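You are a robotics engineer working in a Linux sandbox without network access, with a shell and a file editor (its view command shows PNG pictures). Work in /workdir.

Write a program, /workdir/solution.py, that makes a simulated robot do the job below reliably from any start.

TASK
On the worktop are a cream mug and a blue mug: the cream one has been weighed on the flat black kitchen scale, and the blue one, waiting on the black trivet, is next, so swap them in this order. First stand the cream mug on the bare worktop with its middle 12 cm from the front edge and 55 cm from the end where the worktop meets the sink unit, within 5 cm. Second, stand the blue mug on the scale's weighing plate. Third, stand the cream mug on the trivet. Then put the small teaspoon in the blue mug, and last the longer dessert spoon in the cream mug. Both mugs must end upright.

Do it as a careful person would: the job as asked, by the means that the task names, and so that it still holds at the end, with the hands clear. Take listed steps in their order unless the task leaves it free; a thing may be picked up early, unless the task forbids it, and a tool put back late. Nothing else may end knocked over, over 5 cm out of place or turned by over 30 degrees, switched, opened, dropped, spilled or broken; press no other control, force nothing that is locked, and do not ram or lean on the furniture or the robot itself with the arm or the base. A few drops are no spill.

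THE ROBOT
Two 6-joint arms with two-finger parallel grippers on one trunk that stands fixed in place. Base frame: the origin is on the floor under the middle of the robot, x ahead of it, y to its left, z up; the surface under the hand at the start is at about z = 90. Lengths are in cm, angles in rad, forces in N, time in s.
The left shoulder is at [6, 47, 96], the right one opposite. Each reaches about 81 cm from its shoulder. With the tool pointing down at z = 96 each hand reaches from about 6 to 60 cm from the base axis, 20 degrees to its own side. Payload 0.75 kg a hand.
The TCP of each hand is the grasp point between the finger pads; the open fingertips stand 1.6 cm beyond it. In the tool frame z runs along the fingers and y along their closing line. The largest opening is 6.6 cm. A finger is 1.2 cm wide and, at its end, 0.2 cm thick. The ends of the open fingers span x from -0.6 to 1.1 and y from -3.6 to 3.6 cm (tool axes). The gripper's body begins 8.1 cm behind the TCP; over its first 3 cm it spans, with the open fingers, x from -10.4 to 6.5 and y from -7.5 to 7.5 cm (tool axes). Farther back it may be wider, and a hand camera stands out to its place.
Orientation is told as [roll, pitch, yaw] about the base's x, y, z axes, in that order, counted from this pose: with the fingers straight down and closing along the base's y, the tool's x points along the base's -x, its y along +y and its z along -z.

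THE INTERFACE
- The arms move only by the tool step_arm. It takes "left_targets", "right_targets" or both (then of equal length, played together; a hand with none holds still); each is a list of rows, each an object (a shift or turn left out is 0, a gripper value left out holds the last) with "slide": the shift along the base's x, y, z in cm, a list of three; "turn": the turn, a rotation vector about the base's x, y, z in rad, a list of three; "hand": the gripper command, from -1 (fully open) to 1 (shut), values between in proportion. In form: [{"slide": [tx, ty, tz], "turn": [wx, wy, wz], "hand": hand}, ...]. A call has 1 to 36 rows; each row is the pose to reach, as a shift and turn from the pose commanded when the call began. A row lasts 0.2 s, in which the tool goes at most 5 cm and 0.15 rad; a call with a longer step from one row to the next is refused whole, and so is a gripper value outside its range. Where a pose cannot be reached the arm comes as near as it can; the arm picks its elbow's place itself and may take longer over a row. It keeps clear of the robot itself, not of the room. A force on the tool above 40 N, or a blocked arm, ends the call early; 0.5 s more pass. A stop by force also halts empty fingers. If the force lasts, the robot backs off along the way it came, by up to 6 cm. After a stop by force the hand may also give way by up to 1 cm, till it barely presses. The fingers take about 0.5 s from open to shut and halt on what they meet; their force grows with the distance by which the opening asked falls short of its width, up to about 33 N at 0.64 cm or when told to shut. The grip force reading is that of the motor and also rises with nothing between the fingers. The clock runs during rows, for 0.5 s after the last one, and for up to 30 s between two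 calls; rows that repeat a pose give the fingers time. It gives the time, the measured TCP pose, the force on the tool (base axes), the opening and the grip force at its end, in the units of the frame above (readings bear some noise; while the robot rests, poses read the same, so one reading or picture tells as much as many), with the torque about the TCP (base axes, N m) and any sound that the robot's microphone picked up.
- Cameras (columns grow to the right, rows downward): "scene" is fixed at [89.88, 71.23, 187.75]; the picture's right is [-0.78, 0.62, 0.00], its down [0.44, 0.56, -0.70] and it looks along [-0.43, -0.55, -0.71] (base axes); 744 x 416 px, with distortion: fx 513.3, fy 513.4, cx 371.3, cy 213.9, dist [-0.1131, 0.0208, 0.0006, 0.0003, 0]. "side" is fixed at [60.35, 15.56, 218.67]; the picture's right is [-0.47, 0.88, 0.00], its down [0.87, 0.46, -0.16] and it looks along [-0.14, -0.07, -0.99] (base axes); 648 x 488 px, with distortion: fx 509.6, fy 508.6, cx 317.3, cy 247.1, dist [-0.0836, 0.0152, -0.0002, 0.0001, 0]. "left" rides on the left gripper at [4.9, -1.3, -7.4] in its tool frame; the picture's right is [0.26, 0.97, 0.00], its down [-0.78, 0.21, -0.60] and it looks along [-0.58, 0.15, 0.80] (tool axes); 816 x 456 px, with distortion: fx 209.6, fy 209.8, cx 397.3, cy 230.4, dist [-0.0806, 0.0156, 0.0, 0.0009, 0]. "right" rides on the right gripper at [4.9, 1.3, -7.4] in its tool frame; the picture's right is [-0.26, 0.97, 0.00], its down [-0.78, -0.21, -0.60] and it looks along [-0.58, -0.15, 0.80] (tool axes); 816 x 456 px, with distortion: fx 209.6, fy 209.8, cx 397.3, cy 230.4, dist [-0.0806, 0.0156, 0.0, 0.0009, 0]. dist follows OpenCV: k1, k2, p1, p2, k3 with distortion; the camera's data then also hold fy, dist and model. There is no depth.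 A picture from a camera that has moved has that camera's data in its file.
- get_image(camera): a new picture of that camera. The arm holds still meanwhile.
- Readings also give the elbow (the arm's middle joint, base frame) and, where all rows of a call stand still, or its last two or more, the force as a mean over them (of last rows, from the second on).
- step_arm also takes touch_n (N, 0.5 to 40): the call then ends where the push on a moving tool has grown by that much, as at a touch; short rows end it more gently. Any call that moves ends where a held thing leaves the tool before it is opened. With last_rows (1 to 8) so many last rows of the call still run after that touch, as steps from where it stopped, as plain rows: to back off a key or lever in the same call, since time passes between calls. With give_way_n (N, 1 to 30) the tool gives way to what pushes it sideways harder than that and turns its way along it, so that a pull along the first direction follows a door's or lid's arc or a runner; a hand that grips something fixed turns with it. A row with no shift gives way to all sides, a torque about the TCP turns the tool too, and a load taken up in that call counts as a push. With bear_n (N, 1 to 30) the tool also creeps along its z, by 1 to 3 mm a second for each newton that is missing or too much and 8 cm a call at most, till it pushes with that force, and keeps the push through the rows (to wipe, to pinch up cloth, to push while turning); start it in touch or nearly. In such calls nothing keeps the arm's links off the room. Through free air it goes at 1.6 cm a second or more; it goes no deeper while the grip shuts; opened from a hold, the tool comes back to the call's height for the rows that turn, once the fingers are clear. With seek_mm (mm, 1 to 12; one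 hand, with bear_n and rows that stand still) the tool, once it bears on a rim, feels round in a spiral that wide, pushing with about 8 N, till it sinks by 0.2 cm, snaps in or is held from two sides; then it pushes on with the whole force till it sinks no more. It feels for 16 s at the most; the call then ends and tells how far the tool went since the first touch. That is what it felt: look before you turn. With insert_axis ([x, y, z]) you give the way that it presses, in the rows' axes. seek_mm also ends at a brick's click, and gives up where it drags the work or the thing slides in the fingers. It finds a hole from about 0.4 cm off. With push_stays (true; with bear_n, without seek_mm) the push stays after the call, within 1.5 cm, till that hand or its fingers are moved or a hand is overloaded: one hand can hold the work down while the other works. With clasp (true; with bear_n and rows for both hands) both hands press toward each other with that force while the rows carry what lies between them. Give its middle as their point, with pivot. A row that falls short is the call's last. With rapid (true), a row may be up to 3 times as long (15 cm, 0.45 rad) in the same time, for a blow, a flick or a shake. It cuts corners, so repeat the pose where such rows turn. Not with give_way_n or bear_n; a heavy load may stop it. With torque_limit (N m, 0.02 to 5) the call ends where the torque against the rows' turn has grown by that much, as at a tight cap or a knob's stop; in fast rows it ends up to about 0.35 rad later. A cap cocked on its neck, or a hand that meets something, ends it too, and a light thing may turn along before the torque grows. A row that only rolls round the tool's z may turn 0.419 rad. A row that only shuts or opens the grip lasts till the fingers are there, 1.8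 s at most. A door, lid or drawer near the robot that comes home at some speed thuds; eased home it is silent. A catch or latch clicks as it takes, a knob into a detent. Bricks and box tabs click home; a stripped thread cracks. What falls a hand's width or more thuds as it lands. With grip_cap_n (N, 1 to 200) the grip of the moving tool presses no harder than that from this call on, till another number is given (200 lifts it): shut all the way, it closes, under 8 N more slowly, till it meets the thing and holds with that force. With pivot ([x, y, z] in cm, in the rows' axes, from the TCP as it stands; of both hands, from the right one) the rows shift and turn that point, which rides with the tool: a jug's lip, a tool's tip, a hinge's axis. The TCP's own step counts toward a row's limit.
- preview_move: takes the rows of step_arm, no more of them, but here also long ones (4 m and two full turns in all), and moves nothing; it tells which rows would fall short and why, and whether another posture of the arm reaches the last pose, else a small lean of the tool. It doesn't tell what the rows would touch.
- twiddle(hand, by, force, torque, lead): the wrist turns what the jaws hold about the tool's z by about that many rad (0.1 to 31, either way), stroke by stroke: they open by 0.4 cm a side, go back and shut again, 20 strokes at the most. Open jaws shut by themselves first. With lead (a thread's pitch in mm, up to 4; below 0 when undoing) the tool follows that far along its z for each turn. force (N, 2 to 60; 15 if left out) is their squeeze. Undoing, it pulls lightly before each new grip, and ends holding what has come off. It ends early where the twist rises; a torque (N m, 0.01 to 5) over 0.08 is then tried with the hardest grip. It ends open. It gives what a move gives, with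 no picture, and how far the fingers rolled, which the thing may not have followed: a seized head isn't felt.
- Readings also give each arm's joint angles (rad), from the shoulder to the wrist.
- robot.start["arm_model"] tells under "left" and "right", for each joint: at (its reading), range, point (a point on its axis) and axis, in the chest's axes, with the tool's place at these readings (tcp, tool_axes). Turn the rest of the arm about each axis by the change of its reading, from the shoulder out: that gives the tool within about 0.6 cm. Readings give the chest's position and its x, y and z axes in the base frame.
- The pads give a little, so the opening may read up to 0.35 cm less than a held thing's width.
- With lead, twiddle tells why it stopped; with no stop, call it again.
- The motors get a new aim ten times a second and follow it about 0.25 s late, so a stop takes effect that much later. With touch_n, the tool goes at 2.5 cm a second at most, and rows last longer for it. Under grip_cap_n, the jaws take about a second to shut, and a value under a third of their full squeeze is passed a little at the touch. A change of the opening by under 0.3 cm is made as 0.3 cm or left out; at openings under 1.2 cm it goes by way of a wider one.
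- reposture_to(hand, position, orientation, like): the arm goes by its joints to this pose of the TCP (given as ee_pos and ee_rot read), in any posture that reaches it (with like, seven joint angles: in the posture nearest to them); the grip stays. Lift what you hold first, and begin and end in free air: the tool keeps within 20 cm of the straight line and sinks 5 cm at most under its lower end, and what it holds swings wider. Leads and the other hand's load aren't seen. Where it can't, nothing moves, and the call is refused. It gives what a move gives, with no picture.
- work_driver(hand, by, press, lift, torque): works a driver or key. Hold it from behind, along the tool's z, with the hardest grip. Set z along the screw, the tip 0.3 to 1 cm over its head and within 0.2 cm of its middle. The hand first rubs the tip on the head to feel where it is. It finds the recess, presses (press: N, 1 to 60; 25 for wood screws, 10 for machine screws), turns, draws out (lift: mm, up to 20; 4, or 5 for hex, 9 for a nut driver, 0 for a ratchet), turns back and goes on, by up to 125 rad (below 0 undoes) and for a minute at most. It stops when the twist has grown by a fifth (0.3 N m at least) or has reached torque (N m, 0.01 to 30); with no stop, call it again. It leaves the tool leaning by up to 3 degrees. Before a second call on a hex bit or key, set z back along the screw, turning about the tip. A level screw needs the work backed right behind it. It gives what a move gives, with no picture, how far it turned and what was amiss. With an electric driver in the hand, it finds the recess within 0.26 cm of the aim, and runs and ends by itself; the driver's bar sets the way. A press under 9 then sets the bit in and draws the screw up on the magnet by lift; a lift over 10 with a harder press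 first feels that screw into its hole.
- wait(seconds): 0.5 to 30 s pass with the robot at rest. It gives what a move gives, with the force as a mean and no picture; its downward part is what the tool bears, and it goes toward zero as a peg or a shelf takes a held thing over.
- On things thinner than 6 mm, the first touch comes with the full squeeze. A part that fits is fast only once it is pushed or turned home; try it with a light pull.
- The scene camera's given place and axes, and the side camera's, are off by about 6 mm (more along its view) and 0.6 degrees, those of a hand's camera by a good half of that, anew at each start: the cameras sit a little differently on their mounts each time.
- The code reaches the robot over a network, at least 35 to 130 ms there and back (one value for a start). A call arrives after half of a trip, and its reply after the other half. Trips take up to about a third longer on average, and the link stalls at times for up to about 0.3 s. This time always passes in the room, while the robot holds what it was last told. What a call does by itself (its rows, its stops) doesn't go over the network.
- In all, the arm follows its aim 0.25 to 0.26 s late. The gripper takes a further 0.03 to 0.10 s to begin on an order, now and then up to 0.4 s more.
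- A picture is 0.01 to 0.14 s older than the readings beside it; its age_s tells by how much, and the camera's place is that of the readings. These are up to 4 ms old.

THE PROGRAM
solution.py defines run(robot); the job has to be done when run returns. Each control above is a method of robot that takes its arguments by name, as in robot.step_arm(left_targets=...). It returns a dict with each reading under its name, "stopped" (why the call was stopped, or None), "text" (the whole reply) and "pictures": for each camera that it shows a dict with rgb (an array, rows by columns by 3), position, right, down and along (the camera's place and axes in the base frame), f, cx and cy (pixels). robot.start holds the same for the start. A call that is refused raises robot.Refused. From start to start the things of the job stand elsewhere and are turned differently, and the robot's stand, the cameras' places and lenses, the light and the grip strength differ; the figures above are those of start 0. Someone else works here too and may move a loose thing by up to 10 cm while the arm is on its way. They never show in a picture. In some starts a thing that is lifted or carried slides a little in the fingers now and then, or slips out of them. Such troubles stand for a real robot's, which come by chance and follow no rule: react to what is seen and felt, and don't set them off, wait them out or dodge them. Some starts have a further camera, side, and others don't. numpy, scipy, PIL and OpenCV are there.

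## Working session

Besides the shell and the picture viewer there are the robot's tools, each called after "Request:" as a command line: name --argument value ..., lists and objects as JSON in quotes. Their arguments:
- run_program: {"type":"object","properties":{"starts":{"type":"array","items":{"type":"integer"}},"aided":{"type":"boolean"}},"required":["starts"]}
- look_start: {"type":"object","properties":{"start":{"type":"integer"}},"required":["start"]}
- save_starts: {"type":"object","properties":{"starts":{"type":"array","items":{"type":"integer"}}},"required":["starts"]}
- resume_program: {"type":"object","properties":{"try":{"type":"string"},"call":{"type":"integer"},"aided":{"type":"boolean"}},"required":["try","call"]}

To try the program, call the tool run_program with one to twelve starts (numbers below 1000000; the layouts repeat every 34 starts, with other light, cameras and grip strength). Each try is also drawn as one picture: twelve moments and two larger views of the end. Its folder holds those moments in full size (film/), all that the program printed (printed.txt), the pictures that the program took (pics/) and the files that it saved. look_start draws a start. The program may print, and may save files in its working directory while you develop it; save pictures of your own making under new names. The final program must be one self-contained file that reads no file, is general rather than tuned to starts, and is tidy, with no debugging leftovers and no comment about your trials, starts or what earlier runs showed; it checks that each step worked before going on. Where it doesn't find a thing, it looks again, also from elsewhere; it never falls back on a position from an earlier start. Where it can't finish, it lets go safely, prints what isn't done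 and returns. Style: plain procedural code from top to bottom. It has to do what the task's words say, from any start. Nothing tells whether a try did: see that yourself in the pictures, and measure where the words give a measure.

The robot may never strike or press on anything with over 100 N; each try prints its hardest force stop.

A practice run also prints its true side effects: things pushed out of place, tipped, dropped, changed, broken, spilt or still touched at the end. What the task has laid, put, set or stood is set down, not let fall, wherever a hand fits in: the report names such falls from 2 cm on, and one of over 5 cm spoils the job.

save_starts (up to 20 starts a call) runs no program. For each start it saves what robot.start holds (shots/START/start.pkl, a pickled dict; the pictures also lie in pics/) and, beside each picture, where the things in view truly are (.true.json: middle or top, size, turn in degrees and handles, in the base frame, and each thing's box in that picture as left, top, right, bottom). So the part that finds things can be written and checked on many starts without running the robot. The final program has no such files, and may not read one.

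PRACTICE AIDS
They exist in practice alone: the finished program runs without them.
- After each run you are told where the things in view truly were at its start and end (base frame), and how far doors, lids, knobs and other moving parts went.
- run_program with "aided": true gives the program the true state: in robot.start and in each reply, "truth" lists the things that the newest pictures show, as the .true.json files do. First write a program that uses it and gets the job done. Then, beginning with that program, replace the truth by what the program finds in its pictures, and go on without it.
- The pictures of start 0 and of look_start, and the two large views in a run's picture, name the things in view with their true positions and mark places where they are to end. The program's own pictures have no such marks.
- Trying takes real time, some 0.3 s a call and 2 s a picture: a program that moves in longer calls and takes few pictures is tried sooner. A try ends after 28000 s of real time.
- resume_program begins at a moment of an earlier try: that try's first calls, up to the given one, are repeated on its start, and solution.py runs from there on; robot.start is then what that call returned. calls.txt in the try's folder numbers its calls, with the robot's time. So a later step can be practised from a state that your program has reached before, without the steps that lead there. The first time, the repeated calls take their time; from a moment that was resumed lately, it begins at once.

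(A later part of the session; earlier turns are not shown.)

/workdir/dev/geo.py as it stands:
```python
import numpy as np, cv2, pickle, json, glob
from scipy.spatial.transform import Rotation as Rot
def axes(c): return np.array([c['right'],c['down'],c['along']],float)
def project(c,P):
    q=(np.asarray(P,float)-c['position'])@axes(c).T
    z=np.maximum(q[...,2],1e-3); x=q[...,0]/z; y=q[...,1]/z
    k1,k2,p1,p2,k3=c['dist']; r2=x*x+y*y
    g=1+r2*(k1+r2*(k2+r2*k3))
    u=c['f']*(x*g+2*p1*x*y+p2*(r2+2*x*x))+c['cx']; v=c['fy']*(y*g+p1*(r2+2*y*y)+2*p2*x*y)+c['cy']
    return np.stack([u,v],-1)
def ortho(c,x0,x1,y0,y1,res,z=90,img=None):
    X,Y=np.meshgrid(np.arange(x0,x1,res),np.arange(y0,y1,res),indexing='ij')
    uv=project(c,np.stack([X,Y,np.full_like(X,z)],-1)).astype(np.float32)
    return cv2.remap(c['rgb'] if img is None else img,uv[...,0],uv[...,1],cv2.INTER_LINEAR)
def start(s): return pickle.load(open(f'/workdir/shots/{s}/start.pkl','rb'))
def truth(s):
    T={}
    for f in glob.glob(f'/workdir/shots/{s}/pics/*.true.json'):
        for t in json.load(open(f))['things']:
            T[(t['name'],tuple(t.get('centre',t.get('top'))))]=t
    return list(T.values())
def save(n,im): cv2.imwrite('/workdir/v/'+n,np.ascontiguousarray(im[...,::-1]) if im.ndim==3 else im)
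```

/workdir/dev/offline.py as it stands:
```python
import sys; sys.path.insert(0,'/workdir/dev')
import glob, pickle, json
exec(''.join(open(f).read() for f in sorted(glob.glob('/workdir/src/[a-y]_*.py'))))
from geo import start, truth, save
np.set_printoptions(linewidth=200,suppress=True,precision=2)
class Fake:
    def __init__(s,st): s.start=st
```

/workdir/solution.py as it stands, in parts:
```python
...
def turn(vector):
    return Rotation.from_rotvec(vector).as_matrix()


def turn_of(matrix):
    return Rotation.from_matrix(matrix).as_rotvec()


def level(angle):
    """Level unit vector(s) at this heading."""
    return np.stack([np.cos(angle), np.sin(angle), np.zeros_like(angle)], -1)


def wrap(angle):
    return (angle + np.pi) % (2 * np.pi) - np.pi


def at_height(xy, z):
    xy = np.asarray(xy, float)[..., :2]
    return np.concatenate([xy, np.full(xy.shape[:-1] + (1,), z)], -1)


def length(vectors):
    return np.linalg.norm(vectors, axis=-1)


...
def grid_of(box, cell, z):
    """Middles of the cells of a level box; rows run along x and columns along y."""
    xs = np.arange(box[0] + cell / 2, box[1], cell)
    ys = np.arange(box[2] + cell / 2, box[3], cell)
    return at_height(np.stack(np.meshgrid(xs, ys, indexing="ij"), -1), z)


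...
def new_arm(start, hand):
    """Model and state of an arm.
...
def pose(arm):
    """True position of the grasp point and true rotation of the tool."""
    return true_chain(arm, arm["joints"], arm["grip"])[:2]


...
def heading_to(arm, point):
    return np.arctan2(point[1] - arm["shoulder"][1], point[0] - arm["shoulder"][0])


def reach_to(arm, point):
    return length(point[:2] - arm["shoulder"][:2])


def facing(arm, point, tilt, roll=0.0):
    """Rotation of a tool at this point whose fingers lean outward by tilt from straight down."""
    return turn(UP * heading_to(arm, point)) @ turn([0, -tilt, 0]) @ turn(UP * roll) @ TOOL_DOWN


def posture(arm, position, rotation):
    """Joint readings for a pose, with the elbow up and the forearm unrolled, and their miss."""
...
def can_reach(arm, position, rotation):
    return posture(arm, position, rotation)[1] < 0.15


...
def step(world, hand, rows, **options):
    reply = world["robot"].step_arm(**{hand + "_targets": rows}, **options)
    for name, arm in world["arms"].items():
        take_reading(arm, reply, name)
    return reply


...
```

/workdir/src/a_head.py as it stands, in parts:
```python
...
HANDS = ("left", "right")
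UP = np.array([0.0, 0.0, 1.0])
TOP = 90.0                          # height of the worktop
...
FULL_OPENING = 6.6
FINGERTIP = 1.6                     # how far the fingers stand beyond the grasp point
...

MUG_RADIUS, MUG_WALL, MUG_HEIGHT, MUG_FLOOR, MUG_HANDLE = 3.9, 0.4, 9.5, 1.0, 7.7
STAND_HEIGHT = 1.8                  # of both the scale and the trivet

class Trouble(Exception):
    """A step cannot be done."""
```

View /workdir/v/s.png

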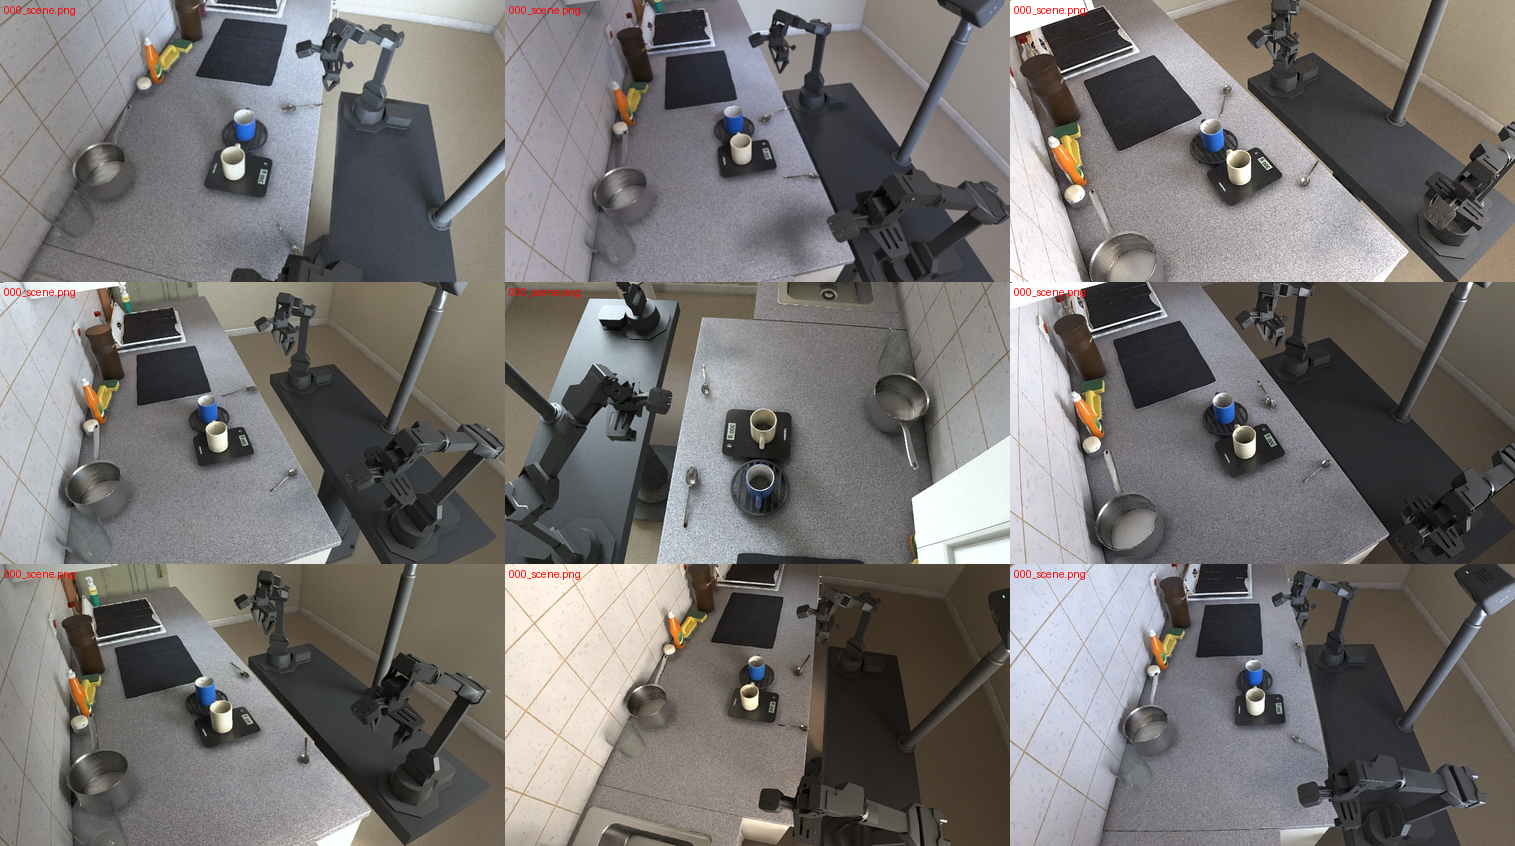

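```bash
cd /workdir && python - <<'E'
s=open('src/a_head.py').read()
i=s.index('MUG_RADIUS, MUG_WALL'); j=s.index('class Trouble')
s=s[:i]+'''GRIPPER = np.array([[0, -3.5, -4.5, 2.0], [0, 3.5, -4.5, 2.0], [0, -5.5, -9.6, 2.4], [0, 5.5, -9.6, 2.4],
                    [4.9, 0, -8.3, 2.8], [-7.6, 0, -10.5, 3.2], [-3, 0, -10, 2.6], [0, 0, -15, 3.5],
                    [0, 0, -20, 3.5], [0, 0, 0, 1.6]])         # as balls: x, y, z in the tool frame, radius
SAFE_HEIGHT = 114.0                 # at which a hand clears the mugs and the spoons in them

MUGS = ("cream mug", "blue mug")
MUG_RADIUS, MUG_WALL, MUG_HEIGHT, MUG_FLOOR, MUG_HANDLE = 3.9, 0.4, 9.5, 1.0, 7.7
STAND_HEIGHT = 1.8                  # of both the scale and the trivet
SCALE_BODY = np.array([[-12.8, -8.5], [9.2, 8.5]])             # corners, from the middle of its plate
TRIVET_RADIUS = 9.0
SPOONS = {"teaspoon": (14.0, 2.9), "dessert spoon": (18.9, 3.9)}       # length and width
SPOON_GRIP = 11.8                   # from the tip of the bowl
PARKING = (12.0, 55.0)              # from the front edge and from the sink end


'''+s[j:]
open('src/a_head.py','w').write(s)
E
cat > src/e_job.py <<'E'
# ---------------------------------------------------------------- keeping clear

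def balls_at(position, rotation):
    return np.c_[GRIPPER[:, :3] @ rotation.T + position, GRIPPER[:, 3]]


def mug_balls(mug):
    body = mug["at"] + UP * MUG_HEIGHT / 2
    return np.array([[*body, MUG_RADIUS], [*(body + (MUG_HANDLE - 2) * level(mug["yaw"])), 2.0]])


def gap_to_mugs(world, balls, but=None):
    """The least distance from balls to the standing mugs and their handles."""
    gaps = []
    for name in set(MUGS) - {but}:
        for *middle, radius in mug_balls(world["things"][name]):
            beside = length(balls[:, :2] - middle[:2]) - radius
            above = balls[:, 2] - middle[2] - MUG_HEIGHT / 2
            gaps.append(np.where(above > 0, np.hypot(np.maximum(beside, 0), above), beside) - balls[:, 3])
    return np.min(gaps)


def gap_to_stand(world, name, points):
    """Level distance from points to the scale or the trivet; negative over it."""
    stand = world["things"][name]
    local = ((points - stand["at"]) @ turn(UP * stand["yaw"]))[..., :2]
    if name == "trivet":
        return length(local) - TRIVET_RADIUS
    beyond = np.maximum(SCALE_BODY[0] - local, local - SCALE_BODY[1])
    return length(np.maximum(beyond, 0)) + np.minimum(beyond.max(-1), 0)


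def free_worktop(world, name):
    """Places on a grid over the worktop, and how much bare room a mug would have round it at each."""
    things = world["things"]
    places = grid_of((world["edge"], world["edge"] + 42, world["end"] - 88, world["end"]), 0.5, TOP).reshape(-1, 3)
    gaps = [places[:, 0] - world["edge"], world["end"] - places[:, 1],
            gap_to_stand(world, "scale", places), gap_to_stand(world, "trivet", places)]
    gaps += [length((places - things[other]["at"])[:, :2]) - MUG_HANDLE - 2 for other in set(MUGS) - {name}]
    for spoon, (size, width) in SPOONS.items():
        for share in np.linspace(0.1, 1, 10) if spoon in things else ():
            part = things[spoon]["at"] + share * size * level(things[spoon]["yaw"])
            gaps.append(length((places - part)[:, :2]) - (width / 2 if share < 0.35 else 0.6))
    return places, np.min(gaps, axis=0) - MUG_RADIUS


def raised(arm, position, rotation, z):
    """The point at height z over a position, drawn back toward the shoulder as far as the reach demands."""
    for back in range(0, 40, 2):
        point = at_height(position - back * level(heading_to(arm, position)), max(z, position[2]))
        if posture(arm, point, rotation)[1] < 0.6:
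            break
    return point


def travel(world, hand, position, rotation):
    """Move an empty hand to a pose, over the top of everything unless the way is short."""
    arm = world["arms"][hand]
    here, facing_now = pose(arm)
    if length((position - here)[:2]) > 5 or length(turn_of(rotation @ facing_now.T)) > 0.4:
        if here[2] < SAFE_HEIGHT - 1:
            move(world, hand, raised(arm, here, facing_now, SAFE_HEIGHT), facing_now)
        if position[2] < SAFE_HEIGHT - 1:
            move(world, hand, raised(arm, position, rotation, SAFE_HEIGHT), rotation)
    move(world, hand, position, rotation, within=0.5)


def rest(world, hand):
    """Take a hand out of the way, to its own side."""
    arm = world["arms"][hand]
    position = at_height(arm["shoulder"] + [25, 0, 0], SAFE_HEIGHT + 2)
    if length(pose(arm)[0] - position) > 4:
        travel(world, hand, position, facing(arm, position, 0.0))


def other_hand(hand):
    return HANDS[1 - HANDS.index(hand)]


def nearer_first(world, point):
    return sorted(HANDS, key=lambda hand: reach_to(world["arms"][hand], point))


def look_at(world, hand, point, distance, tilt):
    """A picture by a hand that stands at the safe height, this far short of a point."""
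    arm = world["arms"][hand]
    reach = np.clip(reach_to(arm, point) - distance, 18, 42 + 18 * np.sin(tilt))
    position = at_height(arm["shoulder"] + reach * level(heading_to(arm, point)), SAFE_HEIGHT)
    travel(world, hand, position, facing(arm, position, tilt))
    return look(world, hand)


def find(world, names, views=()):
    """Find things in these and new fixed views, then from more and more places, till all are found."""
    views = [*views, *(look(world, name) for name in world["fixed"])]
    names = [name for name in names if not locate(world, name, views)]
    lookouts = [(hand, np.array([x, y * side, TOP])) for x, y in ((50, 8), (36, 20), (48, 32), (34, 2))
                for hand, side in zip(HANDS, (1, -1))]
    while names:
        if not lookouts:
            raise Trouble(f"the {names[0]} cannot be found")
        hand, point = lookouts.pop(0)
        rest(world, other_hand(hand))
        views = [*views[-3:], look_at(world, hand, point, 14, 0.3)]
        names = [name for name in names if not locate(world, name, views)]


# ---------------------------------------------------------------- moving a mug

def rim_pinch(arm, foot, tilt, side):
    """Pose of a tool that leans by tilt and pinches the rim at one side of a mug standing on foot."""
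    depth = np.interp(tilt, [0.5, 0.75], [3.0, 2.3])
    near, far = -0.7 / np.cos(tilt), depth * np.sin(tilt) + 0.5 * np.cos(tilt)
    offset = (np.sqrt((MUG_RADIUS - MUG_WALL) ** 2 - (far - near) ** 2 / 4) + MUG_RADIUS) / 2
    heading = heading_to(arm, foot) + side * np.arcsin(offset / reach_to(arm, foot))
    along = level(heading) * np.sin(tilt) - UP * np.cos(tilt)
    position = (foot + UP * MUG_HEIGHT + side * offset * level(heading + np.pi / 2)
                - (far + near) / 2 * level(heading) + (depth - FINGERTIP) * along)
    return position, facing(arm, position, tilt)


def can_pinch(world, hand, name, foot, tilt, side):
    position, rotation = rim_pinch(world["arms"][hand], foot, tilt, side)
    return (can_reach(world["arms"][hand], position + 3 * UP, rotation)
            and gap_to_mugs(world, balls_at(position, rotation), name) > 0.5)


def parking_goal(world):
    return np.array([world["edge"] + PARKING[0], world["end"] - PARKING[1], TOP])


def place_for(world, name, stand):
    """Where the foot of a mug is to go: the middle of a stand, or bare worktop as near the goal as there is room."""
    if stand:
        return world["things"][stand]["at"]
    places, room = free_worktop(world, name)
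    distance = length(places - parking_goal(world))
    best = np.argmax(np.minimum(room, 1.8) - 0.5 * distance - 10 * np.maximum(distance - 3.3, 0))
    if room[best] < 0.3:
        raise Trouble("the place on the worktop is not free")
    return places[best]


def plan_carry(world, name, stand):
    """Hand, tilt and side of the most upright pinch that reaches a mug and its place, and the shift from that place.

    A far place on a stand is taken a little toward the arm. If no arm reaches both, the shift leads to
    a bare spot from which the other arm can go on.
    """
    mug, goal = world["things"][name], place_for(world, name, stand)
    pinches = [(hand, tilt, side) for tilt in np.radians(np.arange(16, 62, 3)) for hand in nearer_first(world, goal)
               for side in (1, -1)
               if abs(wrap(heading_to(world["arms"][hand], mug["at"]) + side * np.pi / 2 - mug["yaw"])) > 1.2
               and can_pinch(world, hand, name, mug["at"], tilt, side)]
    for hand, tilt, side in pinches:
        slack = np.interp(tilt, [0.55, 0.85], [0, 2.2]) if stand else 0
        shift = -slack * level(heading_to(world["arms"][hand], goal))
        if can_pinch(world, hand, name, goal + shift, tilt, side):
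            return hand, tilt, side, shift
    places, room = free_worktop(world, name)
    places = places[room > 3]
    farthest = np.max([length(places[:, :2] - arm["shoulder"][:2]) for arm in world["arms"].values()], axis=0)
    for place in places[np.argsort(farthest + 0.3 * length(places - mug["at"]))[:200:20]]:
        for hand, tilt, side in pinches:
            if length(place - mug["at"]) > 5 and can_pinch(world, hand, name, place, tilt, side):
                return hand, tilt, side, place - goal
    raise Trouble(f"the {name} is out of reach")


def hover(arm, position):
    """A point from which the hand's camera sees the whole of the mug that it would pinch at position."""
    return position + 6 * UP - 4 * level(heading_to(arm, position))


def pinch_rim(world, hand, name, tilt, side):
    """Take hold of a mug, unless it turns out not to stand where it did. Tells whether it is held."""
    arm, planned = world["arms"][hand], world["things"][name]
    position, rotation = rim_pinch(arm, planned["at"], tilt, side)
    set_opening(world, hand, FULL_OPENING)
    travel(world, hand, hover(arm, position), rotation)
    for height in (3, 0):
        if not locate(world, name, [look(world, hand)]) or length(world["things"][name]["at"] - planned["at"]) > 1.5:
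            return False
        position, rotation = rim_pinch(arm, world["things"][name]["at"], tilt, side)
        if height:
            move(world, hand, position + height * UP, rotation, 2, within=0.3)
    set_opening(world, hand, 3.2)
    move(world, hand, position, rotation, 1.5, free=False)
    if length(pose(arm)[0] - position) > 0.4:
        move(world, hand, position, rotation, 1.5, free=False)
    if length(pose(arm)[0] - position) < 1.0:
        set_opening(world, hand, 0)
    if 0.25 < arm["opening"] < 1.8:
        return True
    let_go(world, hand)
    return False


def let_go(world, hand):
    """Open the fingers on a rim gently and lift them out of the mug."""
    arm = world["arms"][hand]
    position, rotation = pose(arm)
    step(world, hand, [{"hand": 1 - 2 * opening / FULL_OPENING} for opening in (0.4, 0.8, 1.2, 1.7, 2.4, 3.2)])
    arm["load"] = 0.0
    move(world, hand, position + 3.5 * UP, rotation, 1.5)
    set_opening(world, hand, FULL_OPENING)
    move(world, hand, hover(arm, position), rotation)


def way_for_mug(world, name, start, goal):
    """Places for a carried mug's foot to pass: low, and round the other mug; over it only if there is no other way."""
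    start, goal = at_height(start, TOP + STAND_HEIGHT + 2.4), at_height(goal, TOP + STAND_HEIGHT + 2.4)
    across = np.cross(UP, goal - start) / max(length(goal - start), 1)
    balls = mug_balls(dict(world["things"][name], at=np.zeros(3)))
    needed = min(2.0, *(gap_to_mugs(world, balls + [*end, 0], name) - 0.5 for end in (start, goal)))
    for detour in (0, 3, -3, 6, -6, 10, -10, 14, -14):
        middle = (start + goal) / 2 + detour * across
        feet = np.r_[np.linspace(start, middle, 8), np.linspace(middle, goal, 8)]
        if middle[0] > world["edge"] + 5 and min(gap_to_mugs(world, balls + [*foot, 0], name) for foot in feet) > needed:
            return [start, middle, goal] if detour else [start, goal]
    return [start + MUG_HEIGHT * UP, goal + MUG_HEIGHT * UP, goal]


def carry_mug(world, hand, name, stand, tilt, side, shift):
    """Carry the held mug to its place and set it down there. It ends early if the mug slips out."""
    arm, mug = world["arms"][hand], world["things"][name]
    arm["load"], here = 1.0, mug["at"]
    extra = pose(arm)[0][2] - rim_pinch(arm, here, tilt, side)[0][2]

    def bring(foot, speed, **options):
        position, rotation = rim_pinch(arm, foot + extra * UP, tilt, side)
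        position = raised(arm, position, rotation, position[2])
        return not move(world, hand, position, rotation, speed, **options) and arm["opening"] > 0.25

    goal = place_for(world, name, stand) + shift
    for _ in range(3):
        if not all(bring(foot, 2.0) for foot in way_for_mug(world, name, here, goal)):
            break
        here, views = goal, [look(world, camera) for camera in (hand, *world["fixed"])]
        if stand and locate(world, stand, views) and length(place_for(world, name, stand) + shift - goal) > 1.0:
            goal = place_for(world, name, stand) + shift
            if not can_pinch(world, hand, name, goal, tilt, side):
                goal = mug["at"]
            continue
        bring(goal - 0.3 * UP, 1.0, free=False)
        break
    world["things"][name] = dict(mug, at=goal)
    let_go(world, hand)


def stands_right(world, name, stand):
    mug = world["things"][name]
    if stand:
        return length(mug["at"] - world["things"][stand]["at"]) < 3.4
    return mug["at"][2] < TOP + 0.5 and length(mug["at"] - parking_goal(world)) < 4.3


def stand_mug(world, name, stand):
    """Stand a mug on the scale or the trivet, or with no stand at its place on the worktop."""
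    views = []
    for _ in range(8):
        find(world, [*MUGS, "scale", "trivet"], views)
        if stands_right(world, name, stand):
            return
        hand, tilt, side, shift = plan_carry(world, name, stand)
        rest(world, other_hand(hand))
        if pinch_rim(world, hand, name, tilt, side):
            carry_mug(world, hand, name, stand, tilt, side, shift)
        views = [look(world, hand)]
    raise Trouble(f"the {name} does not get to its place")


# ---------------------------------------------------------------- moving a spoon

def handle_pinches(spoon):
    """Poses that pinch a lying spoon's handle with the bowl on the camera's side, the most upright first."""
    along, across = level(spoon["yaw"]), level(spoon["yaw"] + np.pi / 2)
    leans = [(a, b, twist) for a in (0, 0.2, -0.2, 0.4, -0.4) for b in (0, 0.18, -0.18, 0.35, -0.35)
             for twist in (0, 0.16, -0.16)]
    for a, b, twist in sorted(leans, key=lambda lean: np.abs(lean) @ [1, 2, 1]):
        z = (a * along + b * across - UP) / length(a * along + b * across - UP)
        y = np.cross(z, -level(spoon["yaw"] + twist))
        tips = spoon["at"] + SPOON_GRIP * along + UP * (0.4 * abs(a) + abs(b))
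        yield tips - FINGERTIP * z, np.column_stack([np.cross(y, z), y, z]) / [length(y), length(y), 1]


def spoon_in_tool(spoon, position, rotation):
    """Where the tip of the bowl is in the tool once the fingers have shut on the handle at this pose."""
    return (spoon["at"] + 0.7 * UP - position) @ rotation * [1, 0, 1]


def dip_poses(world, hand, mug, tip):
    """Rotation of a tool from which the held spoon hangs down, and its positions over and in a mug; or None."""
    arm, floor = world["arms"][hand], world["things"][mug]["at"] + MUG_FLOOR * UP
    upright = np.pi / 2 - np.arctan2(tip[2] - 0.9, tip[0])
    for tilt in upright + np.array([-0.15, 0, -0.3, 0.15, 0.3]):
        rotation = facing(arm, floor, tilt)
        inside = floor - rotation @ tip
        over = inside + (MUG_HEIGHT - MUG_FLOOR + 2) * UP
        if tilt < 1.9 and can_reach(arm, over, rotation) and gap_to_mugs(world, balls_at(inside, rotation), mug) > 0.5:
            return rotation, over, inside
    return None


def plan_spoon(world, name, mug):
    """A hand and a pinch that can both take a spoon and put it in the mug."""
    spoon = world["things"][name]
    for hand in nearer_first(world, spoon["at"]):
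        for position, rotation in handle_pinches(spoon):
            if (gap_to_mugs(world, balls_at(position, rotation)) > 1.0
                    and all(can_reach(world["arms"][hand], position + z * UP, rotation) for z in (0, 4))
                    and dip_poses(world, hand, mug, spoon_in_tool(spoon, position, rotation))):
                return hand, position, rotation
    raise Trouble(f"the {name} is out of reach")


def pinch_handle(world, name, mug):
    """Take hold of a spoon, unless it turns out not to lie where it did. Gives the hand, or None."""
    planned = world["things"][name]
    hand, position, rotation = plan_spoon(world, name, mug)
    arm = world["arms"][hand]
    set_opening(world, hand, FULL_OPENING)
    travel(world, hand, position + 4 * UP, rotation)
    if not locate(world, name, [look(world, hand)]):
        return None
    spoon = world["things"][name]
    shift = spoon["at"] - planned["at"] + SPOON_GRIP * (level(spoon["yaw"]) - level(planned["yaw"]))
    if length(shift) > 1.5 or abs(wrap(spoon["yaw"] - planned["yaw"])) > 0.2:
        return None
    set_opening(world, hand, 3.2)
    move(world, hand, position + shift + 1.5 * UP, rotation, 1.5, within=0.3)
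    move(world, hand, position + shift - 0.25 * UP, rotation, 1.0, free=False)
    set_opening(world, hand, 0)
    arm["spoon"] = spoon_in_tool(spoon, *pose(arm))
    if 0.15 < arm["opening"] < 1.8:
        return hand
    set_opening(world, hand, 3.2)
    move(world, hand, position + 4 * UP, rotation, 1.5)
    return None


def dip_spoon(world, hand, name, mug):
    """Carry the held spoon to the mug and stand it in there. It ends early if the spoon slips out."""
    arm, watcher = world["arms"][hand], other_hand(hand)
    position, rotation = pose(arm)
    hanging, over, inside = dip_poses(world, hand, mug, arm["spoon"])
    near = over - 8 * level(heading_to(arm, over))
    way = [(position + 3 * UP, rotation), (raised(arm, position, rotation, TOP + 15), rotation),
           (near, facing(arm, near, 1.2)), (over, hanging)]
    for _ in range(3):
        if any(move(world, hand, *goal, 2.5) or arm["opening"] < 0.15 for goal in way):
            break
        find(world, [mug], [look(world, watcher)])
        before, (hanging, over, inside) = over, dip_poses(world, hand, mug, arm["spoon"])
        if length(over - before) > 1.5:
            way = [(over, hanging)]
            continue
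        move(world, hand, over, hanging, 1.5, within=0.3)
        move(world, hand, inside, hanging, 1.5, free=False)
        look(world, watcher)
        break
    position, rotation = pose(arm)
    step(world, hand, [{"hand": 1 - 2 * opening / FULL_OPENING} for opening in (0.5, 1, 1.5, 2, 3, 4, 5, FULL_OPENING)])
    move(world, hand, position - 10 * rotation[:, 2] + 3 * UP, rotation, 1.5)


def put_spoon(world, name, mug):
    for _ in range(8):
        find(world, [name, *MUGS])
        spoon = world["things"][name]
        middle = spoon["at"] + SPOONS[name][0] / 2 * level(spoon["yaw"])
        hand = nearer_first(world, middle)[0]
        rest(world, other_hand(hand))
        find(world, [name], [look_at(world, hand, middle, 3, 0.0)])
        hand = pinch_handle(world, name, mug)
        if hand:
            look_at(world, other_hand(hand), world["things"][mug]["at"], 24, 0.85)
            dip_spoon(world, hand, name, mug)
            if spoon_is_in(world, hand, name, mug):
                return
    raise Trouble(f"the {name} does not get into the {mug}")


def run(robot):
    steps = [("standing the cream mug on the worktop", stand_mug, "cream mug", None),
             ("standing the blue mug on the scale", stand_mug, "blue mug", "scale"),
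             ("standing the cream mug on the trivet", stand_mug, "cream mug", "trivet"),
             ("putting the teaspoon in the blue mug", put_spoon, "teaspoon", "blue mug"),
             ("putting the dessert spoon in the cream mug", put_spoon, "dessert spoon", "cream mug")]
    world, views = set_up(robot)
    try:
        survey(world, views)
        while steps:
            _, action, thing, place = steps[0]
            action(world, thing, place)
            steps.pop(0)
    except (Trouble, robot.Refused) as trouble:
        print(f"Not done, as {trouble}:", "; ".join(words for words, *_ in steps))
    for hand in HANDS:
        rest(world, hand)
E
cat > dev/truthfind.py <<'E'
def true_thing(world,name):
    if name in MUGS:
        ms=tr('mug')
        if not ms: return None
        def st(t):
            a=np.radians(t['yaw']); return {'at':at_height(np.array(t['centre'])-1.85*level(a),round(t['foot_top_z'][0],1)),'yaw':a,'tilt':t['tilt']}
        ms=[st(t) for t in ms]
        old=world['things']
        if len(old)<6:
            return sorted(ms,key=lambda m:-m['at'][1])[MUGS.index(name)]
        oth=MUGS[1-MUGS.index(name)]
        if len(ms)==2: return max(ms,key=lambda m:length(m['at']-old[oth]['at'])-length(m['at']-old[name]['at']))
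        return ms[0] if length(ms[0]['at']-old[oth]['at'])>length(ms[0]['at']-old[name]['at']) else None
    if name in SPOONS:
        t=tr({'teaspoon':'teaspoon','dessert spoon':'spoon'}[name])
        if not t: return None
        t=t[0]; a=wrap(np.radians(t['yaw'])+np.pi)
        return {'at':at_height(np.array(t['centre'])-SPOONS[name][0]/2*level(a),t['foot_top_z'][0]),'yaw':a,'tilt':t['tilt']}
    t=[t for t in tr({'scale':'kitchen scale pan','trivet':'trivet'}[name]) if 'top' in t]
    return {'at':np.array(t[0]['top']),'yaw':np.radians(t[0]['yaw']+90)} if t else None
def locate(world,name,views):
    t=true_thing(world,name)
    if t is None: say(' not seen',name); return False
    old=world['things'].get(name)
    if old is None or length(old['at']-t['at'])>0.5: say(' at',name,t['at'],round(np.degrees(t['yaw'])),t.get('tilt'),'was',old and old['at'])
    world['things'][name]=t; return True
def survey(world,views):
    w=tr('clear worktop end')[0]['top']; world['edge'],world['end']=w[0]-33,w[1]+36; world['things']={}
    find(world,[*MUGS,'scale','trivet',*SPOONS],views)
def spoon_is_in(world,hand,name,mug):
    look(world,other_hand(hand)); look(world,'scene')
    t=tr({'teaspoon':'teaspoon','dessert spoon':'spoon'}[name]); say(' spoon',t)
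    return bool(t) and length((np.array(t[0]['centre'])-world['things'][mug]['at'])[:2])<5 and t[0]['centre'][2]>96
E
cat > dev/dbg.py <<'E'
import pickle, time
np.set_printoptions(linewidth=200,suppress=True,precision=2)
LOGF=open('log.txt','w'); CALLS=[]; LAST={}; LOOKS=[]
def say(*a): print(*a,file=LOGF); LOGF.flush()
def brief(T):
    out=[]
    for t in T or []:
        if t['name'] in('mug','teaspoon','spoon','kitchen scale pan') or (t['name']=='trivet' and 'top' in t):
            out.append((t['name'],tuple(t.get('centre',t.get('top'))),t['yaw'],t.get('tilt')))
    return out
class Rec:
    def __init__(s,r): s.r=r; s.start=r.start; s.Refused=r.Refused; CALLS.append(('start',{},{a:b for a,b in r.start.items()})); LAST['truth']=r.start.get('truth')
    def __getattr__(s,n):
        def f(**k):
            r=getattr(s.r,n)(**k); CALLS.append((n,k,{a:b for a,b in r.items() if a not in('pictures',)}))
            if r.get('truth') is not None:
                LAST['truth']=r['truth']; seen=LAST.setdefault('seen',[])
                for b in brief(r['truth']):
                    if not any(b[0]==o[0] and length(np.array(b[1])-o[1])<0.25 and abs(b[2]-o[2])<3 and b[3]==o[3] for o in seen):
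                        seen.append(b); say('      T',len(CALLS)-1,*b)
            if 'clock' in r: LAST['r']=r
            if r.get('stopped'): say('   STOP',len(CALLS)-1,r['stopped'])
            extra=[a for a in r if 'sound' in a or 'heard' in a]
            if extra: say('   SOUND',[r[a] for a in extra])
            return r
        return f
def dump(): pickle.dump({'calls':CALLS,'looks':LOOKS,'world':LAST.get('world')},open('calls.pkl','wb'))
def tr(name): return [t for t in LAST['truth'] or [] if t['name']==name]
_move=move
def move(world,hand,position,rotation,*a,**k):
    n=len(CALLS); s=_move(world,hand,position,rotation,*a,**k); arm=world['arms'][hand]; p,R=pose(arm)
    say(f'  move {hand[0]} #{len(CALLS)-1} x{len(CALLS)-n} t={LAST["r"]["clock"]}',np.array(position).round(1),'err',p-position,np.degrees(turn_of(R@rotation.T)).round(1),'lag',((arm['command']-arm['joints'])*1000).round(),'w',arm['opening'],'F',LAST['r'][hand+'_ft_force'])
    return s
_so=set_opening
def set_opening(world,hand,o):
    _so(world,hand,o)
    if o==0: say('  shut',world['arms'][hand]['opening'],LAST['r'][hand+'_grasp_force'])
_hv=hand_view
def hand_view(world,hand,picture):
    arm=world['arms'][hand]; p0,R0=pose(arm); c=_hv(world,hand,picture); p,R=pose(arm)
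    say(f'  view {hand[0]} #{len(CALLS)-1}',c['matched'],'dp',p-p0,'dr',np.degrees(turn_of(R@R0.T)).round(1),'grip',arm['grip'])
    return c
def stack():
    import sys; f=sys._getframe(2); out=[]
    while f and f.f_code.co_name!='run': out.append(f.f_code.co_name); f=f.f_back
    return [o for o in out if not o.startswith('<') and o!='g']
def keep(world,name,c,where):
    import copy
    LOOKS.append({'name':name,'call':len(CALLS)-1,'cam':{k:v for k,v in c.items() if k in('axes','position','focal','centre','dist','hand','matched')},'png':cv2.imencode('.png',c['rgb'])[1].tobytes(),'truth':LAST['truth'],'where':where,
      'arms':copy.deepcopy(world['arms']),'things':copy.deepcopy(world.get('things'))})
_look=look
def look(world,name):
    c=_look(world,name); keep(world,name,c,stack()); return c
_set_up=set_up
def set_up(robot):
    world,views=_set_up(robot); LAST['world']={'map':world['map']}
    for n,v in zip([*world['fixed'],*HANDS],views): keep(world,n,v,['start'])
    return world,views
def traced(name):
    f=globals().get(name)
    if f is None: return
    def g(world,*a,**k):
        if name in('stand_mug','put_spoon'): say('==',name,*a)
        r=f(world,*a,**k); say(' ->',name,*[x for x in a if isinstance(x,str)],str(r if name!='plan_spoon' else (r[0],r[1],r[2][:,2])).replace('np.float64','').replace('array',''),f'cpu {time.process_time():.0f}'); return r
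    globals()[name]=g
for _n in('stand_mug','put_spoon','plan_carry','plan_spoon','pinch_rim','pinch_handle','way_for_mug','spoon_is_in'): traced(_n)
_run=run
def run(robot):
    try: _run(Rec(robot))
    finally: dump()
E
cat > dev/mk.sh <<'E'
cd /workdir
case $1 in
 truth) cat src/[abce]_*.py dev/truthfind.py dev/dbg.py > solution.py;;
 dbg) cat src/[a-y]_*.py dev/dbg.py > solution.py;;
 final) cat src/[a-y]_*.py > solution.py;;
esac
E
cat > /tmp/t.py <<'E'
import time
exec(open('/workdir/dev/offline.py').read())
exec(open('/workdir/dev/truthfind.py').read())
LAST={}; say=lambda *a:None
def tr(name): return [t for t in LAST['truth'] if t['name']==name]
for s in range(34):
    st=start(s); LAST['truth']=truth(s); t0=time.time()
    world={'arms':{h:new_arm(st,h) for h in HANDS},'things':{}}
    w=tr('clear worktop end')[0]['top']; world['edge'],world['end']=w[0]-33,w[1]+36
    for n in [*MUGS,'scale','trivet',*SPOONS]: locate(world,n,[])
    out=f'{s:2d}'
    try:
      for n,sd in(('cream mug',None),('blue mug','scale'),('cream mug','trivet')):
        h,tilt,side,shift=plan_carry(world,n,sd); g=place_for(world,n,sd)+shift; m=world['things'][n]; arm=world['arms'][h]
        way=way_for_mug(world,n,m['at'],g)
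        out+=f' | {h[0]}{np.degrees(tilt):.0f}{side:+d} sh{length(shift):.1f} w{len(way)}'
        if not sd:
            pl,room=free_worktop(world,n); out+=f' d{(g-parking_goal(world))[:2]} room{room[np.argmin(length(pl-g))]:.1f}'
        world['things'][n]={'at':g,'yaw':m['yaw']+heading_to(arm,g)-heading_to(arm,m['at'])}
      for n,mug in zip(SPOONS,MUGS[::-1]):
        h,p,R=plan_spoon(world,n,mug); d=dip_poses(world,h,mug,spoon_in_tool(world['things'][n],p,R))
        out+=f' | {h[0]} z{R[:2,2]} tilt{np.degrees(np.arccos(-d[0][2,2])):.0f}'
    except Trouble as e: out+=' TROUBLE '+str(e)
    print(out,f'{time.time()-t0:.1f}s')
E
python /tmp/t.py
```

```text
 0 | l16+1 sh0.0 w2 d[-2.75 -0.25] room1.8 | l46+1 sh1.9 w2 | r19+1 sh0.0 w2 | l z[0. 0.] tilt81 | r z[0. 0.] tilt81 0.8s
 1 | l16+1 sh0.0 w2 d[-2.75 -0.25] room1.8 | r43+1 sh1.5 w2 | r16+1 sh0.0 w2 | l z[ 0. -0.] tilt81 | r z[0. 0.] tilt81 0.7s
 2 | r40+1 sh0.0 w2 d[-0.25 -0.25] room2.8 | r40+1 sh1.1 w2 | r16+1 sh0.0 w2 | l z[0. 0.] tilt81 | r z[ 0. -0.] tilt81 0.9s
 3 | l34+1 sh0.0 w2 d[-0.25 -0.25] room3.0 | r46+1 sh1.9 w2 | r19+1 sh0.0 w2 | l z[-0.  0.] tilt81 | r z[0. 0.] tilt81 0.6s
 4 | l16+1 sh0.0 w2 d[-0.25 -0.25] room2.8 | l46+1 sh1.9 w2 | r16+1 sh0.0 w2 | l z[0. 0.] tilt81 | r z[ 0. -0.] tilt81 0.4s
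 5 | l19+1 sh0.0 w2 d[-0.25 -0.75] room1.8 | l52+1 sh2.2 w2 | r31+1 sh0.0 w2 | l z[-0.  0.] tilt81 | r z[ 0. -0.] tilt81 0.6s
 6 | r16+1 sh0.0 w2 d[-2.75 -0.25] room1.8 | r16+1 sh0.0 w2 | r16+1 sh0.0 w2 | l z[0. 0.] tilt81 | r z[ 0. -0.] tilt81 0.5s
 7 | r28+1 sh0.0 w2 d[-2.75 -0.25] room1.8 | r28+1 sh0.0 w2 | r16+1 sh0.0 w2 | l z[ 0. -0.] tilt81 | r z[0. 0.] tilt81 0.5s
 8 | r43+1 sh0.0 w2 d[-2.75 -0.25] room1.8 | r40+1 sh1.1 w2 | r16+1 sh0.0 w2 | l z[0. 0.] tilt90 | r z[0. 0.] tilt81 0.6s
 9 | l16+1 sh0.0 w2 d[-0.25 -0.25] room2.9 | r46+1 sh1.9 w2 | r16+1 sh0.0 w2 | l z[ 0. -0.] tilt81 | r z[ 0. -0.] tilt81 0.7s
10 | l16+1 sh0.0 w2 d[-2.75 -0.25] room1.8 | r43+1 sh1.5 w2 | r16+1 sh0.0 w2 | l z[0. 0.] tilt81 | r z[-0.  0.] tilt81 0.8s
11 | l16+1 sh0.0 w2 d[-2.75 -0.25] room1.8 | r46+1 sh1.9 w2 | r16+1 sh0.0 w2 | l z[ 0. -0.] tilt81 | r z[ 0. -0.] tilt81 0.8s
12 | r40+1 sh0.0 w2 d[-2.75 -0.25] room1.8 | r37+1 sh0.7 w2 | r16+1 sh0.0 w2 | l z[-0.  0.] tilt90 | r z[0. 0.] tilt81 1.0s
13 | r16+1 sh0.0 w2 d[-2.75 -0.25] room1.8 | r16+1 sh0.0 w2 | r16+1 sh0.0 w2 | l z[0. 0.] tilt81 | r z[ 0. -0.] tilt81 0.9s
14 | l19+1 sh0.0 w2 d[-2.75 -0.25] room1.8 | r40+1 sh1.1 w2 | r16+1 sh0.0 w2 | l z[ 0. -0.] tilt81 | r z[-0.  0.] tilt81 0.7s
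15 | l22+1 sh0.0 w2 d[-2.75 -0.25] room1.8 | l58+1 sh2.2 w2 | r28+1 sh0.0 w2 | l z[ 0.16 -0.12] tilt92 | r z[0. 0.] tilt81 1.1s
16 | l16+1 sh0.0 w2 d[-2.75 -0.25] room1.8 | r46+1 sh1.9 w2 | r16+1 sh0.0 w2 | l z[0. 0.] tilt81 | r z[0. 0.] tilt81 0.8s
17 | l16+1 sh0.0 w2 d[-2.75 -0.25] room1.8 | r46+1 sh1.9 w2 | r16+1 sh0.0 w2 | l z[ 0. -0.] tilt81 | r z[-0.  0.] tilt81 0.8s
18 | l16+1 sh0.0 w2 d[-2.75 -0.25] room1.8 | l46+1 sh1.9 w2 | r16+1 sh0.0 w2 | l z[0. 0.] tilt81 | r z[ 0. -0.] tilt81 0.8s
19 | l16+1 sh0.0 w2 d[-0.25 -0.25] room2.4 | r46+1 sh1.9 w2 | r16+1 sh0.0 w2 | l z[ 0. -0.] tilt81 | r z[0. 0.] tilt81 0.8s
20 | l22+1 sh0.0 w2 d[-2.75 -0.25] room1.8 | l58+1 sh2.2 w2 | r28+1 sh0.0 w2 | l z[0. 0.] tilt81 | r z[ 0. -0.] tilt81 1.1s
21 | l28+1 sh0.0 w2 d[-0.25 -0.25] room2.0 | r37+1 sh0.7 w2 | r16+1 sh0.0 w2 | l z[ 0. -0.] tilt81 | r z[ 0. -0.] tilt81 0.8s
22 | r37+1 sh0.0 w2 d[-2.75 -0.25] room1.8 | r34+1 sh0.3 w2 | r16+1 sh0.0 w2 | l z[ 0. -0.] tilt81 | r z[0. 0.] tilt81 0.9s
23 | l16+1 sh0.0 w2 d[-0.25 -0.25] room3.0 | r46+1 sh1.9 w2 | r16+1 sh0.0 w2 | l z[0. 0.] tilt81 | r z[-0.  0.] tilt81 0.8s
24 | l25+1 sh0.0 w2 d[-0.25 -0.25] room2.0 | r52+1 sh2.2 w2 | r22+1 sh0.0 w2 | l z[0. 0.] tilt81 | r z[-0.  0.] tilt81 1.0s
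25 | l16+1 sh0.0 w2 d[-0.25 -0.25] room1.8 | r43+1 sh1.5 w2 | r16+1 sh0.0 w2 | l z[-0.  0.] tilt81 | r z[0. 0.] tilt81 0.8s
26 | l16+1 sh0.0 w2 d[-2.75 -0.25] room1.8 | l46+1 sh1.9 w2 | r19+1 sh0.0 w2 | l z[0. 0.] tilt81 | r z[ 0. -0.] tilt81 0.8s
27 | l19+1 sh0.0 w2 d[-2.75 -0.25] room1.8 | r40+1 sh1.1 w2 | r16+1 sh0.0 w2 | l z[-0.  0.] tilt81 | r z[ 0. -0.] tilt81 0.8s
28 | l28+1 sh0.0 w2 d[-2.75 -0.25] room1.8 | r31+1 sh0.0 w2 | r16+1 sh0.0 w2 | l z[0. 0.] tilt81 | r z[ 0. -0.] tilt81 0.7s
29 | l19+1 sh0.0 w2 d[-2.75 -0.25] room1.8 | r40+1 sh1.1 w2 | r16+1 sh0.0 w2 | l z[-0.  0.] tilt81 | r z[0. 0.] tilt81 0.8s
30 | r34+1 sh0.0 w2 d[-2.75 -0.25] room1.8 | r34+1 sh0.3 w2 | r16+1 sh0.0 w2 | l z[0. 0.] tilt81 | r z[ 0. -0.] tilt81 1.0s
31 | r25+1 sh0.0 w2 d[-2.75 -0.25] room1.8 | r25+1 sh0.0 w2 | r16+1 sh0.0 w2 | l z[0. 0.] tilt81 | r z[ 0. -0.] tilt81 0.4s
32 | l22+1 sh0.0 w2 d[-2.75 -0.25] room1.8 | l58+1 sh2.2 w2 | r28+1 sh0.0 w2 | l z[0. 0.] tilt81 | r z[0. 0.] tilt81 0.8s
33 | r19+1 sh0.0 w2 d[-2.75 -0.25] room1.8 | r19+1 sh0.0 w2 | r16+1 sh0.0 w2 | l z[-0.  0.] tilt81 | r z[0. 0.] tilt81 0.4s
```

```bash
cd /workdir && python - <<'E'
s=open('src/e_job.py').read()
old=s[s.index('        slack = np.interp(tilt'):s.index('    places, room = free_worktop(world, name)\n    places = places[room > 3]')]
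new='''        for slack in (0, np.interp(tilt, [0.55, 0.85], [0, 2.2]) if stand else 0):
            shift = -slack * level(heading_to(world["arms"][hand], goal))
            if can_pinch(world, hand, name, goal + shift, tilt, side):
                return hand, tilt, side, shift
'''
s=s.replace(old,new); open('src/e_job.py','w').write(s)
E
sh dev/mk.sh truth
```

```text
(no output)
```

Request:
run_program --starts '[0,1,2]' --aided true

```text
start 0: the program ran to its end; ended at 209 s after 147 calls; force stops 0; side effects: none; picture: runs/008_start0/film.png
truly, at the start (base frame, cm): mug middle [49.8, 9.3, 96.5], turned -90.0 degrees; clear worktop end top [55.0, 24.0, 90.0], turned -90.0 degrees; mug middle [50.0, -8.7, 96.5], turned -90.0 degrees; kitchen scale pan top [49.8, 11.1, 91.8], turned -90.0 degrees; trivet top [50.0, -6.9, 91.8], turned -90.0 degrees; teaspoon middle [28.8, 25.0, 90.7], turned 156.0 degrees; spoon middle [29.9, -18.7, 90.9], turned 174.0 degrees; new carbon filter middle [63.0, -55.0, 90.3], its own corners [[45.1, -29.0, 90.4], [45.2, -81.2, 90.4], [80.9, -81.2, 90.4], [81.0, -28.9, 90.4]], 100% lying open; top drawer unit drawer middle [45.7, -57.7, 77.8], slid to 0.0 (shut 0.0, open 47.5); new grease filter middle [63.0, -55.0, 90.1], its own corners [[45.1, -29.0, 90.1], [45.2, -81.2, 90.1], [80.9, -81.2, 90.1], [80.9, -28.9, 90.1]], 100% lying open
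truly, at the end (base frame, cm): mug middle [49.0, -7.7, 96.5], turned -131.0 degrees; clear worktop end top [55.0, 24.0, 90.0], turned -90.0 degrees; mug middle [50.7, 9.2, 96.5], turned -73.0 degrees; kitchen scale pan top [49.8, 11.1, 91.8], turned -90.0 degrees; trivet top [50.0, -6.9, 91.8], turned -90.0 degrees; teaspoon middle [52.1, 9.4, 99.0], turned 139.0 degrees; spoon middle [52.1, -4.4, 100.0], turned -135.0 degrees; new carbon filter middle [63.0, -55.0, 90.3], its own corners [[45.1, -29.0, 90.4], [45.2, -81.2, 90.4], [80.9, -81.2, 90.4], [81.0, -28.9, 90.4]], 100% lying open; new grease filter middle [63.0, -55.0, 90.1], its own corners [[45.1, -29.0, 90.1], [45.2, -81.2, 90.1], [80.9, -81.2, 90.1], [80.9, -28.9, 90.1]], 100% lying open; top drawer unit drawer middle [45.7, -57.7, 77.8], slid to 0.0 (shut 0.0, open 47.5)
truly, parts that move: top drawer unit drawer slides from 0 (shut) to 475 (open) mm: 0 at the start, 0 to 0 on the way, 0 at the end; kitchen scale tare button slides from 0 (shut) to 2 (open) mm: -0 at the start, -0 to -0 on the way, -0 at the end

start 1: the program ran to its end; ended at 28 s after 16 calls; force stops 0; side effects: none; picture: runs/008_start1/film.png
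truly, at the start (base frame, cm): mug middle [49.8, 5.3, 96.5], turned -90.0 degrees; clear worktop end top [55.0, 24.0, 90.0], turned -90.0 degrees; mug middle [50.0, -12.7, 96.5], turned -90.0 degrees; kitchen scale pan top [49.8, 7.1, 91.8], turned -90.0 degrees; trivet top [50.0, -10.9, 91.8], turned -90.0 degrees; teaspoon middle [27.0, 21.6, 90.7], turned 73.0 degrees; spoon middle [28.1, -17.9, 90.9], turned -111.0 degrees; new carbon filter middle [63.0, -55.0, 90.3], its own corners [[45.1, -29.0, 90.4], [45.2, -81.2, 90.4], [80.9, -81.2, 90.4], [81.0, -28.9, 90.4]], 100% lying open; top drawer unit drawer middle [45.7, -57.7, 77.8], slid to 0.0 (shut 0.0, open 47.5); new grease filter middle [63.0, -55.0, 90.1], its own corners [[45.1, -29.0, 90.1], [45.2, -81.2, 90.1], [80.9, -81.2, 90.1], [80.9, -28.9, 90.1]], 100% lying open
truly, at the end (base frame, cm): mug middle [49.5, 5.1, 96.5], turned -91.0 degrees; clear worktop end top [55.0, 24.0, 90.0], turned -90.0 degrees; mug middle [50.0, -12.7, 96.5], turned -90.0 degrees; kitchen scale pan top [49.8, 7.1, 91.8], turned -90.0 degrees; trivet top [50.0, -10.9, 91.8], turned -90.0 degrees; teaspoon middle [27.0, 21.6, 90.7], turned 73.0 degrees; spoon middle [28.1, -17.9, 90.9], turned -111.0 degrees; new carbon filter middle [63.0, -55.0, 90.3], its own corners [[45.1, -29.0, 90.4], [45.2, -81.2, 90.4], [80.9, -81.2, 90.4], [81.0, -28.9, 90.4]], 100% lying open; top drawer unit drawer middle [45.7, -57.7, 77.8], slid to 0.0 (shut 0.0, open 47.5); new grease filter middle [63.0, -55.0, 90.1], its own corners [[45.1, -29.0, 90.1], [45.2, -81.2, 90.1], [80.9, -81.2, 90.1], [80.9, -28.9, 90.1]], 100% lying open
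truly, parts that move: top drawer unit drawer slides from 0 (shut) to 475 (open) mm: 0 at the start, 0 to 0 on the way, 0 at the end; kitchen scale tare button slides from 0 (shut) to 2 (open) mm: -0 at the start, -0 to -0 on the way, -0 at the end
Not done, as a place is out of reach: standing the cream mug on the worktop; standing the blue mug on the scale; standing the cream mug on the trivet; putting the teaspoon in the blue mug; putting the dessert spoon in the cream mug

start 2: the program ran to its end; ended at 36 s after 21 calls; force stops 1, the hardest at 40 N; side effects: none; picture: runs/008_start2/film.png
truly, at the start (base frame, cm): mug middle [54.8, -1.6, 96.5], turned -90.0 degrees; clear worktop end top [60.0, 4.0, 90.0], turned -90.0 degrees; mug middle [55.0, -19.6, 96.5], turned -90.0 degrees; kitchen scale pan top [54.8, 0.2, 91.8], turned -90.0 degrees; trivet top [55.0, -17.8, 91.8], turned -90.0 degrees; teaspoon middle [31.9, 21.0, 90.7], turned 132.0 degrees; spoon middle [34.3, -38.4, 90.9], turned 27.0 degrees; kitchen scale tare button middle [44.4, -5.3, 91.9], slid to -0.0 (shut 0.0, open 0.2); trivet middle [55.0, -17.8, 90.9], turned -90.0 degrees; kitchen scale middle [53.0, 0.2, 90.9], turned -90.0 degrees
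truly, at the end (base frame, cm): mug middle [55.8, 0.7, 96.5], turned -86.0 degrees; clear worktop end top [60.0, 4.0, 90.0], turned -90.0 degrees; mug middle [55.0, -19.6, 96.5], turned -90.0 degrees; kitchen scale pan top [54.8, 0.2, 91.8], turned -90.0 degrees; trivet top [55.0, -17.8, 91.8], turned -90.0 degrees; teaspoon middle [31.9, 21.0, 90.7], turned 132.0 degrees; spoon middle [34.3, -38.4, 90.9], turned 27.0 degrees; trivet middle [55.0, -17.8, 90.9], turned -90.0 degrees
truly, parts that move: kitchen scale tare button slides from 0 (shut) to 2 (open) mm: -0 at the start, -0 to -0 on the way, -0 at the end
Not done, as a place is out of reach: standing the cream mug on the worktop; standing the blue mug on the scale; standing the cream mug on the trivet; putting the teaspoon in the blue mug; putting the dessert spoon in the cream mug
```

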